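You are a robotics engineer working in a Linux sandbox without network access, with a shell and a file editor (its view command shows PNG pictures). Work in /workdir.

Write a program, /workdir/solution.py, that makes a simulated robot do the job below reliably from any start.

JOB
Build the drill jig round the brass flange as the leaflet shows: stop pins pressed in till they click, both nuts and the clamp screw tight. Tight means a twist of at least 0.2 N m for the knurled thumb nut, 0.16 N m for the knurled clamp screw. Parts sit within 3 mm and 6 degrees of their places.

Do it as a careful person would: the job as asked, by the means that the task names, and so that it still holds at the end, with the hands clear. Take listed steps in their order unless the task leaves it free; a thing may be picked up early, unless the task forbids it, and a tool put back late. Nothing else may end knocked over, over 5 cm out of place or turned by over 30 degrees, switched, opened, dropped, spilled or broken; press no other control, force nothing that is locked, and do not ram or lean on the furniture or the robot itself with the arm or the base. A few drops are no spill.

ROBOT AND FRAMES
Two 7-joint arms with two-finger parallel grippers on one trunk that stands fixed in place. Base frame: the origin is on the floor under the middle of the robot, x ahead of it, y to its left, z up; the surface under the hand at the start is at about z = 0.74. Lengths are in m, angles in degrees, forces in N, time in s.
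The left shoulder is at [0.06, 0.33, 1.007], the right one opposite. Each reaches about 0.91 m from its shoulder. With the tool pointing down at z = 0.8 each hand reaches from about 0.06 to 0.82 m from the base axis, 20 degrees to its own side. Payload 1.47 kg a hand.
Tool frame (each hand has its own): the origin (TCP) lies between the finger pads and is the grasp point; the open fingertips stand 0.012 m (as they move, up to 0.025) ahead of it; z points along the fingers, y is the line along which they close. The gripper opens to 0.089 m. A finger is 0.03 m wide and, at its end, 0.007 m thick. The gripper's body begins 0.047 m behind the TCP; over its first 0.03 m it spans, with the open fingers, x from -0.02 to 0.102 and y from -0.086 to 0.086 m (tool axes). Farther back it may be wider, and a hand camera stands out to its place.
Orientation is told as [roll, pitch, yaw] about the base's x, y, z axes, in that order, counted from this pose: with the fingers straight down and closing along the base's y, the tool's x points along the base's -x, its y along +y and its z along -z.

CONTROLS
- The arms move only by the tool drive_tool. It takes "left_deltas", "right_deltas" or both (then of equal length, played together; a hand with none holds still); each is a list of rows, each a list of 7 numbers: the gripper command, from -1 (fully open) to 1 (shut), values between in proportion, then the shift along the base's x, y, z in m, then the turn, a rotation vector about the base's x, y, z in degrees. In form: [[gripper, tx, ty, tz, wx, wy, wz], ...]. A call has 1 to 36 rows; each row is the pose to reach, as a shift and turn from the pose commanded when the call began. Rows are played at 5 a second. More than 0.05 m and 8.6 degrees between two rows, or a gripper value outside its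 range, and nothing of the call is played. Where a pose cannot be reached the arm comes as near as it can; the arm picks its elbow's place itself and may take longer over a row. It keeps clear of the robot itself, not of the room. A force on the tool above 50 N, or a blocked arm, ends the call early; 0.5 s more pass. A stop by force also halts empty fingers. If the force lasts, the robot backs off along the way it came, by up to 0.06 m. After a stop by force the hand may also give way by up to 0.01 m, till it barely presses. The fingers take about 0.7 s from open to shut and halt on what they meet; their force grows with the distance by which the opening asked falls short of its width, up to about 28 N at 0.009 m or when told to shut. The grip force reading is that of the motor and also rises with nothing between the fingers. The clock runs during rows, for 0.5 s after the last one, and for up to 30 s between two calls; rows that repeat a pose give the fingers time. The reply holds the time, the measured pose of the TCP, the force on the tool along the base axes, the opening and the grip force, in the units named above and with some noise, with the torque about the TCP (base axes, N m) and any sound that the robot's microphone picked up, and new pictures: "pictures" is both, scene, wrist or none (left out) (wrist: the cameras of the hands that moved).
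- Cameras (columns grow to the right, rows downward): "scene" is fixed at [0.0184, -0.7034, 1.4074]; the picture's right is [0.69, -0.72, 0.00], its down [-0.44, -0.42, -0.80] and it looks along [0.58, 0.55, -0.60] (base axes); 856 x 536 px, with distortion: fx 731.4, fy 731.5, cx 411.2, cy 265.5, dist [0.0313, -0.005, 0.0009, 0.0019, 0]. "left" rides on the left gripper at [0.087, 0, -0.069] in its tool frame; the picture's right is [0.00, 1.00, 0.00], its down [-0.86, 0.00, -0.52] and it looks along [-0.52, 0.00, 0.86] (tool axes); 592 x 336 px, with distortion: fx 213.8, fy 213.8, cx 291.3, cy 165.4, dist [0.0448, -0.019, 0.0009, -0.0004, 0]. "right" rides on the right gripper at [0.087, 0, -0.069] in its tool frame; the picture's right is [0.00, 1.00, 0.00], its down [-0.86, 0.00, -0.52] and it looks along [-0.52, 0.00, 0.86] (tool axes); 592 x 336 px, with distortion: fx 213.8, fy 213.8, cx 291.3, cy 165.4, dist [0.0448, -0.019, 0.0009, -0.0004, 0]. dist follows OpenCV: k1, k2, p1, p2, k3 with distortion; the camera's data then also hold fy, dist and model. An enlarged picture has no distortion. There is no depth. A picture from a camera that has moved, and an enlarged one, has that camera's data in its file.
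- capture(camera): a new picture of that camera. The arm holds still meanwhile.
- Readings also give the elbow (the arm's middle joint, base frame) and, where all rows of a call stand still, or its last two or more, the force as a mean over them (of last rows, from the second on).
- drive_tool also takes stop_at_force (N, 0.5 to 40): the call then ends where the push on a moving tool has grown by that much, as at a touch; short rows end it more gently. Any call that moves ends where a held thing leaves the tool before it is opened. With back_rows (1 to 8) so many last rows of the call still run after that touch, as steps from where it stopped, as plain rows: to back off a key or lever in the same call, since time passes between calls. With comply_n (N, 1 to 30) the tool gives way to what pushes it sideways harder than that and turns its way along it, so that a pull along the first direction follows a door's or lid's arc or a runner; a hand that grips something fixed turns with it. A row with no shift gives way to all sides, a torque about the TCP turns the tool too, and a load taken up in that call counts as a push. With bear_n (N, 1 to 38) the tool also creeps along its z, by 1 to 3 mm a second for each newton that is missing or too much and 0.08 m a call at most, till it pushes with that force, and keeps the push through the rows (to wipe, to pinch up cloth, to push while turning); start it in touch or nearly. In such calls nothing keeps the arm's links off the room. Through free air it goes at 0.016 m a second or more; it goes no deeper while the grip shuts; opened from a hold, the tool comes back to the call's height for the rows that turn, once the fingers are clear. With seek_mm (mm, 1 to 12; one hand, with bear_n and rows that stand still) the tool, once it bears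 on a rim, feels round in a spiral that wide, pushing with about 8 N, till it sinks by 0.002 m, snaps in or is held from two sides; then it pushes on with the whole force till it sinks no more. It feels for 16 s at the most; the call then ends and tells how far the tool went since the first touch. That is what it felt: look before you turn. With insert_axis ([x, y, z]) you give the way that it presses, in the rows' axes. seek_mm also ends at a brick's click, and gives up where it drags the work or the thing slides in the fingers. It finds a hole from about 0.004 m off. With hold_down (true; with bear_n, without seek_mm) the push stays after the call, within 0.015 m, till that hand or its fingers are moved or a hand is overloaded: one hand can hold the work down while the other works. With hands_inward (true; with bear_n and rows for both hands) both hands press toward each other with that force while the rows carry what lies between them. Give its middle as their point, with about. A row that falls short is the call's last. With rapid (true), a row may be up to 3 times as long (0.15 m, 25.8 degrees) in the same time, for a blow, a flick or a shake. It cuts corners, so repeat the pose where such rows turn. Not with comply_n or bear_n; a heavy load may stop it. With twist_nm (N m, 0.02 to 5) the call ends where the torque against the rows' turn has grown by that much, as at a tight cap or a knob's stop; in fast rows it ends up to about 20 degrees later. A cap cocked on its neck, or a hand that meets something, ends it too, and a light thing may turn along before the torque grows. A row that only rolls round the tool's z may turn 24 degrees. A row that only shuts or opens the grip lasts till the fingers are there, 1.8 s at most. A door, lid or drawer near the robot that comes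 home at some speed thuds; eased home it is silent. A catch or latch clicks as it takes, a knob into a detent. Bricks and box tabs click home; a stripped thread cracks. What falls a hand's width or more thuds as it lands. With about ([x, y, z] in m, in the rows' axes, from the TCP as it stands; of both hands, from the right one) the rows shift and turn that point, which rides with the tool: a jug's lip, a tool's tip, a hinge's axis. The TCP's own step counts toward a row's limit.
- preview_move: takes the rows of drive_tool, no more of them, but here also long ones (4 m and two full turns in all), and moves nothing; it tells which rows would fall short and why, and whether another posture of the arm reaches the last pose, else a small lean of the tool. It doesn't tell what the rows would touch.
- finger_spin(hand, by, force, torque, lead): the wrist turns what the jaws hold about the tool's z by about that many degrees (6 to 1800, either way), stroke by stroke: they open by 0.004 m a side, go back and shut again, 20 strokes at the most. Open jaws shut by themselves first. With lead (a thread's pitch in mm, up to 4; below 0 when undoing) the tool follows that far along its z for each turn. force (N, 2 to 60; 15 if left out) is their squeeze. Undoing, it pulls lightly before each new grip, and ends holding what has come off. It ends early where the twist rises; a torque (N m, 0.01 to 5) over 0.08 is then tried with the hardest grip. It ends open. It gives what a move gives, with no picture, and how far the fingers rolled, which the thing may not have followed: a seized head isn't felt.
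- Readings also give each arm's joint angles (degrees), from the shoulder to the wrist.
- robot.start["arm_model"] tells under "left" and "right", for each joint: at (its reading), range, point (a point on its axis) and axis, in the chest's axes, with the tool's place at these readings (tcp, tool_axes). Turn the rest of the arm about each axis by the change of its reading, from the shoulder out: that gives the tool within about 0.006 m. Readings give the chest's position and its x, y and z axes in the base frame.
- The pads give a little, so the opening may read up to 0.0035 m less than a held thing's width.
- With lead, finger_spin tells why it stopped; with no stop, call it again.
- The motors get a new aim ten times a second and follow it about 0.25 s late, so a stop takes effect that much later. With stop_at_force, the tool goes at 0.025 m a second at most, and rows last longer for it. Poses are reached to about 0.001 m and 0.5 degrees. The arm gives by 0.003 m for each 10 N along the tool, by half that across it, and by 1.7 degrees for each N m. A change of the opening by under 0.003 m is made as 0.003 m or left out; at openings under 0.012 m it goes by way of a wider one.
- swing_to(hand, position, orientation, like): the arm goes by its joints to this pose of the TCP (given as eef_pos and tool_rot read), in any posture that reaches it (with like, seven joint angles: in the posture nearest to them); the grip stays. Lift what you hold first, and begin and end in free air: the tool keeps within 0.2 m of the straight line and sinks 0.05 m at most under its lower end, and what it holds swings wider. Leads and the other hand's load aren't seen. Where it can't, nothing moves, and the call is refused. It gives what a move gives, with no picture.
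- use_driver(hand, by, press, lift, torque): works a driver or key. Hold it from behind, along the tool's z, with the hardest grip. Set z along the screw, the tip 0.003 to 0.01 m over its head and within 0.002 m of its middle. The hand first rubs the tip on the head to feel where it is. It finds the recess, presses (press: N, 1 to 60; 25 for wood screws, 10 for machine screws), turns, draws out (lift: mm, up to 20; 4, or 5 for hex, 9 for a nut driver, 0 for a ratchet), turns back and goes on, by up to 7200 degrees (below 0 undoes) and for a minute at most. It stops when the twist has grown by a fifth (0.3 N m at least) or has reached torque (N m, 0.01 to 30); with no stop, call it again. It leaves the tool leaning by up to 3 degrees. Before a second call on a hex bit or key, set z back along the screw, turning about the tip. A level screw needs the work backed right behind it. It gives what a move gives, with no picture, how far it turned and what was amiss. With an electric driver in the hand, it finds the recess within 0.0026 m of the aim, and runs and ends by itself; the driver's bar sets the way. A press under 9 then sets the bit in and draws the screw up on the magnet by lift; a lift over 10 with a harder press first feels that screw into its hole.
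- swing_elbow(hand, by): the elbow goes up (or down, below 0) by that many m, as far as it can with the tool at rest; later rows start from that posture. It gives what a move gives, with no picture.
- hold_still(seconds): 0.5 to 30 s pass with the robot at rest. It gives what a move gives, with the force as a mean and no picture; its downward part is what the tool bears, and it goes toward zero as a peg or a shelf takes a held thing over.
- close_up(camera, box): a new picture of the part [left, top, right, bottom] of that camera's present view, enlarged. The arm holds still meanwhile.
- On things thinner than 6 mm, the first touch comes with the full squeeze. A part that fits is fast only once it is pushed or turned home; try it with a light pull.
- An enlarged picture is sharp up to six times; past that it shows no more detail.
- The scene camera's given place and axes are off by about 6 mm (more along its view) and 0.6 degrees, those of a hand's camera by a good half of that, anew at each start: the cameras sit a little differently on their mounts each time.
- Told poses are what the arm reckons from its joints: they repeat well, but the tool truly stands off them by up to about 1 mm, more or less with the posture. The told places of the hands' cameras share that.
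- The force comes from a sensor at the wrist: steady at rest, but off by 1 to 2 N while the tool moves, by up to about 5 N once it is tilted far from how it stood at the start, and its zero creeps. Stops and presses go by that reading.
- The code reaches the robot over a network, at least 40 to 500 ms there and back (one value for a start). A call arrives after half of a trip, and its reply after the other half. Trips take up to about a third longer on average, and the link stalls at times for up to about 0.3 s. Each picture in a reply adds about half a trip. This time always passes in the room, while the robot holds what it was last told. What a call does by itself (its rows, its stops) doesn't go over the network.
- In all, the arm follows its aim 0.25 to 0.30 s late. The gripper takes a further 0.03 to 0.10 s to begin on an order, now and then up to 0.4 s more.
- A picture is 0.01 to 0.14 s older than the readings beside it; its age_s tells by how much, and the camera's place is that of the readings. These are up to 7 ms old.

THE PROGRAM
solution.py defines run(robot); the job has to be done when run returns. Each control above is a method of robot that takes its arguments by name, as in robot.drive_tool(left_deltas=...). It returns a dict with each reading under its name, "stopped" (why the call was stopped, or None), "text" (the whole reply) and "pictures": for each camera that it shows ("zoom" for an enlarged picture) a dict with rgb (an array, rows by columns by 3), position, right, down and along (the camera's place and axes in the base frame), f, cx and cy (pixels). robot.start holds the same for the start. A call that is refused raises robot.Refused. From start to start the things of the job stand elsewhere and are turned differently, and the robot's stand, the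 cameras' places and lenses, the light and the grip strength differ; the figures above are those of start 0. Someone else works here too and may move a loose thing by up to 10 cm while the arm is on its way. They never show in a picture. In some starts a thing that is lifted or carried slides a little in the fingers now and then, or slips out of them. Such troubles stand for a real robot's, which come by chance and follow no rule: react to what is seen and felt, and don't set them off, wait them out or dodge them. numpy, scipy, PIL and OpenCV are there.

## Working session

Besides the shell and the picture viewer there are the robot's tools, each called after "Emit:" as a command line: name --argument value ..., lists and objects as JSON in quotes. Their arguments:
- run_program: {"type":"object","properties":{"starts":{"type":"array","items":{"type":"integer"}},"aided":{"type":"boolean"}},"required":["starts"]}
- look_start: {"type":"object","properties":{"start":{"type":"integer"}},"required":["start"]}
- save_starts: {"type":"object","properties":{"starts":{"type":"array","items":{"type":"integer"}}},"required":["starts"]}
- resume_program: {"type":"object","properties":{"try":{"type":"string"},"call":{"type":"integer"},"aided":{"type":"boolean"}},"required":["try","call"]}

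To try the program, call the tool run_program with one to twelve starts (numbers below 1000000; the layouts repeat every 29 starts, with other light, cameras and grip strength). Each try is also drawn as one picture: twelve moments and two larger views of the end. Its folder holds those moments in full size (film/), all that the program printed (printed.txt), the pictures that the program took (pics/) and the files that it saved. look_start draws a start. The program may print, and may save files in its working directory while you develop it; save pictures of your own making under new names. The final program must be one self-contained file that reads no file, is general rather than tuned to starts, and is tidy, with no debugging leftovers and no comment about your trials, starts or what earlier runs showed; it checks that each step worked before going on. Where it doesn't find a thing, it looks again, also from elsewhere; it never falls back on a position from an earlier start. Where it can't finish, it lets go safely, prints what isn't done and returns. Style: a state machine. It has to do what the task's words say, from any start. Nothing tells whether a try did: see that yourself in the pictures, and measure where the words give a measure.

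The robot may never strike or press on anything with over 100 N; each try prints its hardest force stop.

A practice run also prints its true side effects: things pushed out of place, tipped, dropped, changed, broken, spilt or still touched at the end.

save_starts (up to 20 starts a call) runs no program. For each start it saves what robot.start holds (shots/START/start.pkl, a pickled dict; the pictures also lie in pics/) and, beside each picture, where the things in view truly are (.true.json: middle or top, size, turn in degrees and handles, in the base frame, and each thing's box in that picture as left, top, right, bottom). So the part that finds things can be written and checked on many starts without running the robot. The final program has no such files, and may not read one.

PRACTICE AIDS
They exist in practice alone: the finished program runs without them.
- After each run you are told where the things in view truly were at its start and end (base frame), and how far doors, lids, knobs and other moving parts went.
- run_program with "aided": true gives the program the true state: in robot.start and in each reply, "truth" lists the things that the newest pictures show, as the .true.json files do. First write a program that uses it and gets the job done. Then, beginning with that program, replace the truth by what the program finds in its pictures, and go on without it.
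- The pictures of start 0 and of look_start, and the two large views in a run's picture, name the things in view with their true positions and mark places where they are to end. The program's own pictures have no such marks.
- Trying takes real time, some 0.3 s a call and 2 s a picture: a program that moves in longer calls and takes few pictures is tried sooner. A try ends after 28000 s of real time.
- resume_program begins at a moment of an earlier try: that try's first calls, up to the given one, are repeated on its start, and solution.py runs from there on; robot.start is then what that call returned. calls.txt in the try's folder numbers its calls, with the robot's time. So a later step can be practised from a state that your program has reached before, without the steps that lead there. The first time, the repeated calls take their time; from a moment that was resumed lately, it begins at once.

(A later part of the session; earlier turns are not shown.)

```bash
cd /workdir && ls && wc -l src/*.py dev/*.py
```

```text
dev
pics
runs
shots
solution.py
src
start0
tmp
    10 src/00_head.py
   271 src/10_geometry.py
   129 src/15_shapes.py
   181 src/20_vision.py
   266 src/30_detect.py
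   182 src/40_arm.py
   272 src/50_plan.py
   314 src/60_job.py
    32 dev/ex.py
    53 dev/harness.py
    11 dev/kin0.py
    43 dev/lib.py
    13 dev/load.py
    17 dev/m_base.py
    22 dev/m_cal.py
    21 dev/m_fing.py
    27 dev/m_fing2.py
    18 dev/m_hand.py
    33 dev/m_parts.py
    62 dev/measure.py
    12 dev/mont.py
    18 dev/oracle0.py
    20 dev/survey0.py
    28 dev/survey1.py
    10 dev/t_b.py
    10 dev/t_big.py
     9 dev/t_cal.py
    35 dev/t_col.py
    33 dev/t_fx.py
     9 dev/t_ik.py
     4 dev/t_mos.py
    10 dev/t_or.py
    11 dev/t_plan.py
     9 dev/t_st.py
    35 dev/x.py
  2230 total
```

```bash
cd /workdir && cat src/00_head.py src/10_geometry.py src/15_shapes.py
```

```text
"""Builds the drill jig round the brass flange, in the order of the leaflet."""

import functools
import itertools

import cv2
import numpy as np
from scipy.spatial.transform import Rotation

cv2.setNumThreads(1)

# ---------------------------------------------------------------- poses and solids

MM = 0.001
UP = np.array([0.0, 0.0, 1.0])


def unit(v):
    v = np.asarray(v, float)
    return v / max(np.linalg.norm(v), 1e-12)


def turn(axis, degrees):
    return cv2.Rodrigues(unit(axis) * np.radians(degrees))[0]


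def rotvec(rotation):
    return Rotation.from_matrix(rotation).as_rotvec()


def pose(position=(0, 0, 0), rotation=None):
    out = np.eye(4)
    out[:3, 3] = position
    if rotation is not None:
        out[:3, :3] = rotation
    return out


def flat_pose(position, yaw):
    return pose(position, turn(UP, yaw))


def inverse(T):
    return pose(-T[:3, :3].T @ T[:3, 3], T[:3, :3].T)


def apply(T, points):
    return np.asarray(points) @ T[:3, :3].T + T[:3, 3]


def shifted(T, shift):
    return pose(T[:3, 3] + shift, T[:3, :3])


def nudged(T, twist, about):
    """T turned by the rotation vector twist[3:] about a point, then shifted by twist[:3]."""
    R = cv2.Rodrigues(np.asarray(twist[3:], float))[0]
    return pose(R @ (T[:3, 3] - about) + about + twist[:3], R @ T[:3, :3])


def angle(a, b):
    return float(np.degrees(np.arccos(np.clip(unit(a) @ unit(b), -1, 1))))


def yaw_of(T):
    return float(np.degrees(np.arctan2(T[1, 0], T[0, 0])))


def wrapped(degrees, period=360.0):
    return (degrees + period / 2) % period - period / 2


def frame(z, x):
    """The rotation with this z axis whose x axis lies nearest to x."""
    z = unit(z)
    y = np.cross(z, x)
    y = unit(y if np.linalg.norm(y) > 1e-6 else np.cross(z, [0.3, 0.9, 0.1]))
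    return np.column_stack([np.cross(y, z), y, z])


class Solid:
    """An upright cylinder (half = 0, 0) or a box with rounded corners, in its shape's frame."""

    def __init__(self, at, half, radius, low, high):
        self.at, self.half = np.array(at, float), np.array(half, float)
        self.radius, self.low, self.high = radius, low, high

    def skin(self, step):
        """Points that cover the solid, about a step apart."""
        cores, normals, _ = contour(self.half, self.radius, step, max(1, int(1.6 * self.radius / step)))
        ring = cores + self.radius * normals
        levels = np.linspace(self.low, self.high, int((self.high - self.low) / step) + 2)
        layers = [(ring, z) for z in levels]
        for scale in np.arange(0, 1, step / (self.half.min() + self.radius)):
            layers += [(ring[::2] * scale, self.low), (ring[::2] * scale, self.high)]
        return np.vstack([np.column_stack([xy + self.at, np.full(len(xy), z)]) for xy, z in layers])

    def corners(self, grow):
        """Points whose hull is the solid."""
        cores, normals, _ = contour(self.half, self.radius, np.inf, 3)
        ring = cores + (self.radius + grow) * normals + self.at
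        return np.vstack([np.column_stack([ring, np.full(len(ring), z)]) for z in (self.low - grow, self.high + grow)])

    def entry(self, origin, rays, grow=0.0):
        """Where origin + t * ray first enters the solid; infinite for a miss."""
        rays = np.where(np.abs(rays) < 1e-12, 1e-12, rays)
        o = origin[:2] - self.at
        a, b = (self.low - grow - origin[2]) / rays[:, 2], (self.high + grow - origin[2]) / rays[:, 2]
        near, far = np.minimum(a, b), np.maximum(a, b)
        if self.half.any():
            half = self.half + self.radius + grow
            a, b = (-half - o) / rays[:, :2], (half - o) / rays[:, :2]
            near, far = np.maximum(near, np.minimum(a, b).max(1)), np.minimum(far, np.maximum(a, b).min(1))
        else:
            square = (rays[:, :2] ** 2).sum(1)
            middle = -(rays[:, :2] @ o) / square
            spread = middle ** 2 - (o @ o - (self.radius + grow) ** 2) / square
            root = np.sqrt(np.maximum(spread, 0))
            near = np.maximum(near, middle - root)
            far = np.where(spread > 0, np.minimum(far, middle + root), -np.inf)
        return np.where((near < far) & (near > 0), near, np.inf)


def contour(half, radius, step, arc):
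    """Points round a rounded rectangle: their cores, their outward normals and the lengths they stand for."""
    cores, normals, lengths = [], [], []
    for quarter, signs in enumerate([(1, 1), (-1, 1), (-1, -1), (1, -1)]):
        corner = np.array(half, float) * signs
        for a in (quarter + (np.arange(arc) + 0.5) / arc) * np.pi / 2:
            cores.append(corner)
            normals.append((np.cos(a), np.sin(a)))
            lengths.append(radius * np.pi / 2 / arc)
        a = (quarter + 1) * np.pi / 2
        span = 2 * half[quarter % 2]
        count = int(np.ceil(span / step))
        for k in range(count):
            cores.append(corner + np.array([-np.sin(a), np.cos(a)]) * span * (k + 0.5) / count)
            normals.append((np.cos(a), np.sin(a)))
            lengths.append(span / count)
    return np.array(cores), np.array(normals), np.array(lengths)


class Shape:
    """A thing's edges, as sample points with the faces on both sides, and the solids that fill it.

    It is described in mm, with z up from the middle of its foot.
    """

    def __init__(self, step=2.0):
        self.step, self.solids, self.rows = step, [], []

    def add_edge(self, points, tangents, face_a, face_b, smooth):
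        count = len(points)
        columns = [np.broadcast_to(v, (count, 3)) for v in (np.asarray(points) * MM, tangents, face_a, face_b)]
        self.rows.append(np.column_stack(columns + [np.full(count, float(smooth))]))

    def add_ring(self, radius, z, below, above, half=(0, 0), at=(0, 0)):
        """A level edge between two faces, each given by its normal as (outward, upward)."""
        cores, normals, lengths = contour(half, radius, self.step, max(3, int(1.6 * radius / self.step)))
        keep = lengths > 0.25 * self.step if any(half) else lengths > 0
        cores, normals = cores[keep], normals[keep]
        ones = np.ones((len(cores), 1))
        self.add_edge(np.hstack([cores + at + radius * normals, z * ones]),
                      np.hstack([-normals[:, 1:], normals[:, :1], 0 * ones]),
                      np.hstack([below[0] * normals, below[1] * ones]),
                      np.hstack([above[0] * normals, above[1] * ones]), False)

    def body(self, profile, half=(0, 0), at=(0, 0), foot=True):
        """A body swept from (radius, z) corners, listed upward, round a point or round a rectangle."""
        corners = np.array(profile, float)
        steps = np.diff(corners, axis=0)
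        faces = [(0, -1)] + [unit((dz, -dr)) for dr, dz in steps] + [(0, 1)]
        for k, (radius, z) in enumerate(corners):
            if foot or k:
                self.add_ring(radius, z, faces[k], faces[k + 1], half, at)
        for k, (dr, dz) in enumerate(steps):
            if dz > 0:
                radius = corners[k:k + 2, 0].min()
                self.solids.append(Solid(np.array(at) * MM, np.array(half) * MM, radius * MM,
                                         corners[k, 1] * MM, corners[k + 1, 1] * MM))
            if dz > 2.5:
                self.add_flank(corners[k], corners[k + 1], faces[k + 1], half, at)
        return self

    def add_flank(self, low, high, face, half, at):
        """The lines along a side, of which a view shows those that form its outline."""
        sharp = low[0] < 1.0
        arc = 1 if sharp else 6 if any(half) else 24
        count = int(np.ceil((high[1] - low[1]) / self.step))
        radius, z = (low + np.outer((np.arange(count) + 0.5) / count, high - low)).T
        slope = unit(high - low)
        for k in range(4 * arc):
            before, a, after = (k + np.array([0, 0.5, 1])) * np.pi / 2 / arc
            out = np.array([np.cos(a), np.sin(a)])
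            points = np.column_stack([np.array(half) * np.sign(out) + at + np.outer(radius, out), z])
            sides = [(face[0] * np.cos(b), face[0] * np.sin(b), face[1]) for b in (before, after)]
            self.add_edge(points, (*(slope[0] * out), slope[1]), *sides, not sharp)

    def mark(self, radius, z, half=(0, 0), at=(0, 0), facing=1):
        """The rim of a hole or a label on a level face."""
        self.add_ring(radius, z, (0, facing), (0, facing), half, at)
        return self

    def hole(self, radius, chamfer, z, half=(0, 0), at=(0, 0)):
        """Both rims of a chamfered hole in a top face."""
        self.add_ring(radius, z - chamfer, (-1, 0), (-0.75, 0.66), half, at)
        return self.mark(radius + chamfer, z, half, at)

    def block(self, at, half, low, high, radius=0.0):
        """A solid without edges to look for."""
        self.solids.append(Solid(np.array(at) * MM, np.array(half) * MM, radius * MM, low * MM, high * MM))
        return self

    def packed(self):
        self.table = np.array([[*s.at, *s.half, s.radius, s.low, s.high] for s in self.solids]).T[:, :, None]
        x, y, half_x, half_y, radius, low, high = self.table
        self.low = np.array([(x - half_x - radius).min(), (y - half_y - radius).min(), low.min()])
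        self.high = np.array([(x + half_x + radius).max(), (y + half_y + radius).max(), high.max()])
        self.middle = (self.low + self.high) / 2
        self.reach = float(np.linalg.norm(self.high - self.middle))
        self.round = not self.table[:4].any()
        return self

    def done(self):
        self.packed()
        self.skin = np.vstack([solid.skin(2 * self.step * MM) for solid in self.solids])
        rows = np.vstack(self.rows)
        self.points, self.tangents, self.face_a, self.face_b = (rows[:, k:k + 3] for k in (0, 3, 6, 9))
        self.smooth = rows[:, 12] > 0
        self.sunk = np.maximum(-self.distance(self.points), 0)
        return self

    def distance(self, points):
        x, y, half_x, half_y, radius, low, high = self.table
        qx, qy = np.abs(points[:, 0] - x) - half_x, np.abs(points[:, 1] - y) - half_y
        side = np.hypot(np.maximum(qx, 0), np.maximum(qy, 0)) + np.minimum(np.maximum(qx, qy), 0) - radius
        cap = np.maximum(low - points[:, 2], points[:, 2] - high)
        return (np.hypot(np.maximum(side, 0), np.maximum(cap, 0)) + np.minimum(np.maximum(side, cap), 0)).min(0)

    def entry(self, origin, rays, grow=0.0):
        return np.min([solid.entry(origin, rays, grow) for solid in self.solids], axis=0)

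    def seen_from(self, eye):
        """The indices of the edge samples that show from a point in the shape's frame."""
        rays = self.points - eye
        a, b = (rays * self.face_a).sum(1) < 0, (rays * self.face_b).sum(1) < 0
        index = np.flatnonzero(np.where(self.smooth, a != b, a | b))
        allowance = 2.5 * self.sunk[index] / np.linalg.norm(rays[index], axis=1)
        return index[self.entry(eye, rays[index], -0.3 * MM) + allowance > 1]


class Thing:
    """A shape somewhere in the room."""

    def __init__(self, kind, T, shape=None, score=0.0):
        self.kind, self.T, self.score = kind, np.array(T), score
        self.shape = shape or SHAPES[kind]

    @property
    def middle(self):
        return apply(self.T, self.shape.middle)

    @property
    def axis(self):
        return self.T[:3, 2]

    def at(self, T):
        return Thing(self.kind, T, self.shape, self.score)

    @property
    def skin(self):
        return apply(self.T, self.shape.skin)

    def gap(self, points, enough):
        """The least distance of the points from the thing, or `enough` if it is larger."""
        local = apply(inverse(self.T), points)
        local = local[((local > self.shape.low - enough) & (local < self.shape.high + enough)).all(1)]
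        return min(enough, self.shape.distance(local).min()) if len(local) else enough

    def entry(self, origin, rays, grow=0.0):
        return self.shape.entry(apply(inverse(self.T), origin), rays @ self.T[:3, :3], grow)

# ---------------------------------------------------------------- the kit and the hand

TABLE = 0.74
FULL_OPENING = 0.089


def base_shape():
    shape = Shape().body([(4.5, 0), (4.5, 17.6), (4.1, 18)], (80.5, 45.5))
    shape.mark(0, 18.3, (78, 4.85), (0, -42)).hole(6.3, 0.8, 18)
    for side in (-1, 1):
        shape.hole(0, 0.8, 18, (20.5, 5.5), (0, 19.55 * side)).hole(4.15, 0.8, 18, at=(20 * side, 34.9))
        shape.body([(4, 18), (4, 72)], at=(66 * side, 0), foot=False).mark(3, 80, at=(66 * side, 0))
        shape.block((66 * side, 0), (0, 0), 72, 80, radius=3.9)
    return shape.done()


def plate_shape():
    shape = Shape().body([(5, 0), (5, 10)], (75, 23)).hole(4.2, 0.8, 10)
    for side in (-1, 1):
        shape.hole(4.5, 0.8, 10, at=(66 * side, 0))
        shape.hole(7.8, 0.8, 10, at=(26 * side, 13)).hole(7.8, 0.8, 10, at=(26 * side, -13))
    return shape.done()


def board(half_width, height):
    return Shape(6.0).body([(5, 0), (5, height)], (140, half_width - 5))


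def rack_shape():
    """The rack of another job, with its dies and upright tools, and the box beyond it."""
    shape = board(50, 26).mark(22.5, 42, at=(-55, 0)).block((-72, 0), (20, 0), 26, 44, radius=25)
    for x, heights in ((3, (76, 80)), (60, (80, 113)), (118, (137, 121))):
        for y, height in zip((-26, 26), heights):
            shape.block((x, y), (0, 0), 26, height, radius=11)
    return shape.block((0, 170), (145, 82), 0, 45).done()


def turned(profile, bore=0.0):
    shape = Shape(1.0).body(profile)
    if bore:
        shape.mark(bore, profile[-1][1]).mark(bore, 0, facing=-1)
    return shape.done()


SHAPES = {
    'base': base_shape(),
    'low tray': board(60, 18).done(),
    'high tray': board(60, 22).done(),
    'rack': rack_shape(),
    'leaflet': Shape().block((149, 0), (149, 212), -90, 2).packed(),
    'rest': Shape().block((0, 0), (58, 32), -16, 0).packed(),
    'bar': Shape(1.0).body([(0.3, 0), (0.3, 16)], (19.7, 4.7)).done(),
    'spigot': turned([(4.9, 0), (5.9, 1), (5.9, 10), (12, 10), (12, 27.5), (9.5, 30)]),
    'pin': turned([(2.9, 0), (3.9, 1), (3.9, 10), (6, 10), (6, 36.5), (4.5, 38)]),
    'flange': Shape().body([(5, 0), (5, 15.5), (4.5, 16)], (35, 23)).hole(12.5, 1, 16).done(),
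    'pad': turned([(12, 0), (12, 5), (15.5, 5), (15.5, 13), (14.5, 14)]),
    'pillar': turned([(10, 0), (10, 39.6), (9.6, 40)], 4.3),
    'plate': plate_shape(),
    'washer': turned([(12, 0), (12, 4)], 4.4),
    'nut': turned([(8, 0), (8, 10), (14, 10), (14, 20)]),
    'bush': turned([(6.2, 0), (7.5, 1.3), (7.5, 18), (10.5, 18), (10.5, 27.2), (9.7, 28)], 5.5),
    'screw': turned([(2.8, 0), (4, 1.5), (4, 11), (7, 11), (7, 24.3), (14, 24.3), (14, 34.5)]),
}


def leaflet_at(foot):
    """A leaflet that leans back from the middle of its foot."""
    return Thing('leaflet', foot @ pose(rotation=turn((0, 1, 0), -58)))


def fingertip(opening):
    """How far the fingertips stand ahead of the TCP; they swing on links of 55 mm."""
    return np.sqrt(0.055 ** 2 - (opening / 2 - 0.009) ** 2) - 0.030


@functools.lru_cache(maxsize=None)
def hand_of_opening(millimetres):
    pad, tip = millimetres / 2, fingertip(millimetres * MM) / MM
    shape = Shape()
    for side in (-1, 1):
        for half_x, inner, outer, root, end in [(16.3, 0, 7, 40, 0), (6.5, 7, 12.5, 40, 9.5), (14, 3, 17, 46, 40),
                                                (14, 0, 23, 53, 46), (14, -4, 32, 61, 53), (8, -8, 44, 84, 61)]:
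            shape.block((0, side * (pad + (inner + outer) / 2)), (half_x, (outer - inner) / 2), tip - root, tip - end)
    shape.block((0, 0), (14, 42), -75, -48, radius=10).block((0, 0), (14, 34), -150, -75, radius=20)
    shape.block((-42, 0), (13, 22), -130, -78).block((92, 0), (20, 16), -100, -64).block((55, 0), (25, 6), -125, -90)
    shape.block((0, 0), (0, 0), -280, -150, radius=48)
    shape.skin = np.vstack([solid.skin(3 * MM if solid.high > -0.04 else 9 * MM) for solid in shape.solids])
    return shape.packed()


def hand_at(tool, opening):
    return Thing('hand', tool, hand_of_opening(int(round(opening / MM))))


# How each kind can rest on a level surface: the turns (axis, degrees) from standing upright.
X_AXIS, Y_AXIS = (1, 0, 0), (0, 1, 0)
RESTS = {
    'base': [(UP, 0)],
    'bar': [(UP, 0), (X_AXIS, 90), (Y_AXIS, 90)],
    'spigot': [(UP, 0), (Y_AXIS, 90), (Y_AXIS, 180)],
    'pin': [(Y_AXIS, 90), (UP, 0), (Y_AXIS, 180)],
    'flange': [(UP, 0), (X_AXIS, 90)],
    'pad': [(UP, 0), (Y_AXIS, 180)],
    'pillar': [(UP, 0), (Y_AXIS, 90)],
    'plate': [(UP, 0)],
    'washer': [(UP, 0)],
    'nut': [(UP, 0), (Y_AXIS, 180), (Y_AXIS, 59)],
    'bush': [(UP, 0), (Y_AXIS, 80), (Y_AXIS, 180)],
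    'screw': [(Y_AXIS, 68.4), (Y_AXIS, 180)],
}
REVERSIBLE = {'bar', 'flange', 'pillar', 'washer'}


def stood_on(thing, level):
    return thing.at(shifted(thing.T, (level - thing.skin[:, 2].min()) * UP))


def resting(part, place, level, yaw):
    """The part laid on a level surface in the rest that is nearest to how it lies now, then turned by a yaw."""
    up = part.T[2, :3]
    rests = [turn(*rest)[2] for rest in RESTS[part.kind]]
    if part.shape.round:
        rests = [np.array([*(np.hypot(*rest[:2]) * unit(up[:2] + 1e-9)), rest[2]]) for rest in rests]
    if part.kind in ('bar', 'flange'):
        rests += [-rest for rest in rests]
    rest = part.T[:3, :3] @ max(rests, key=lambda rest: rest @ up)
    R = turn(UP, yaw) @ turn(np.cross(rest, UP), angle(rest, UP)) @ part.T[:3, :3]
    return stood_on(part.at(pose((*place, 0) - R @ part.shape.middle, R)), level)
```

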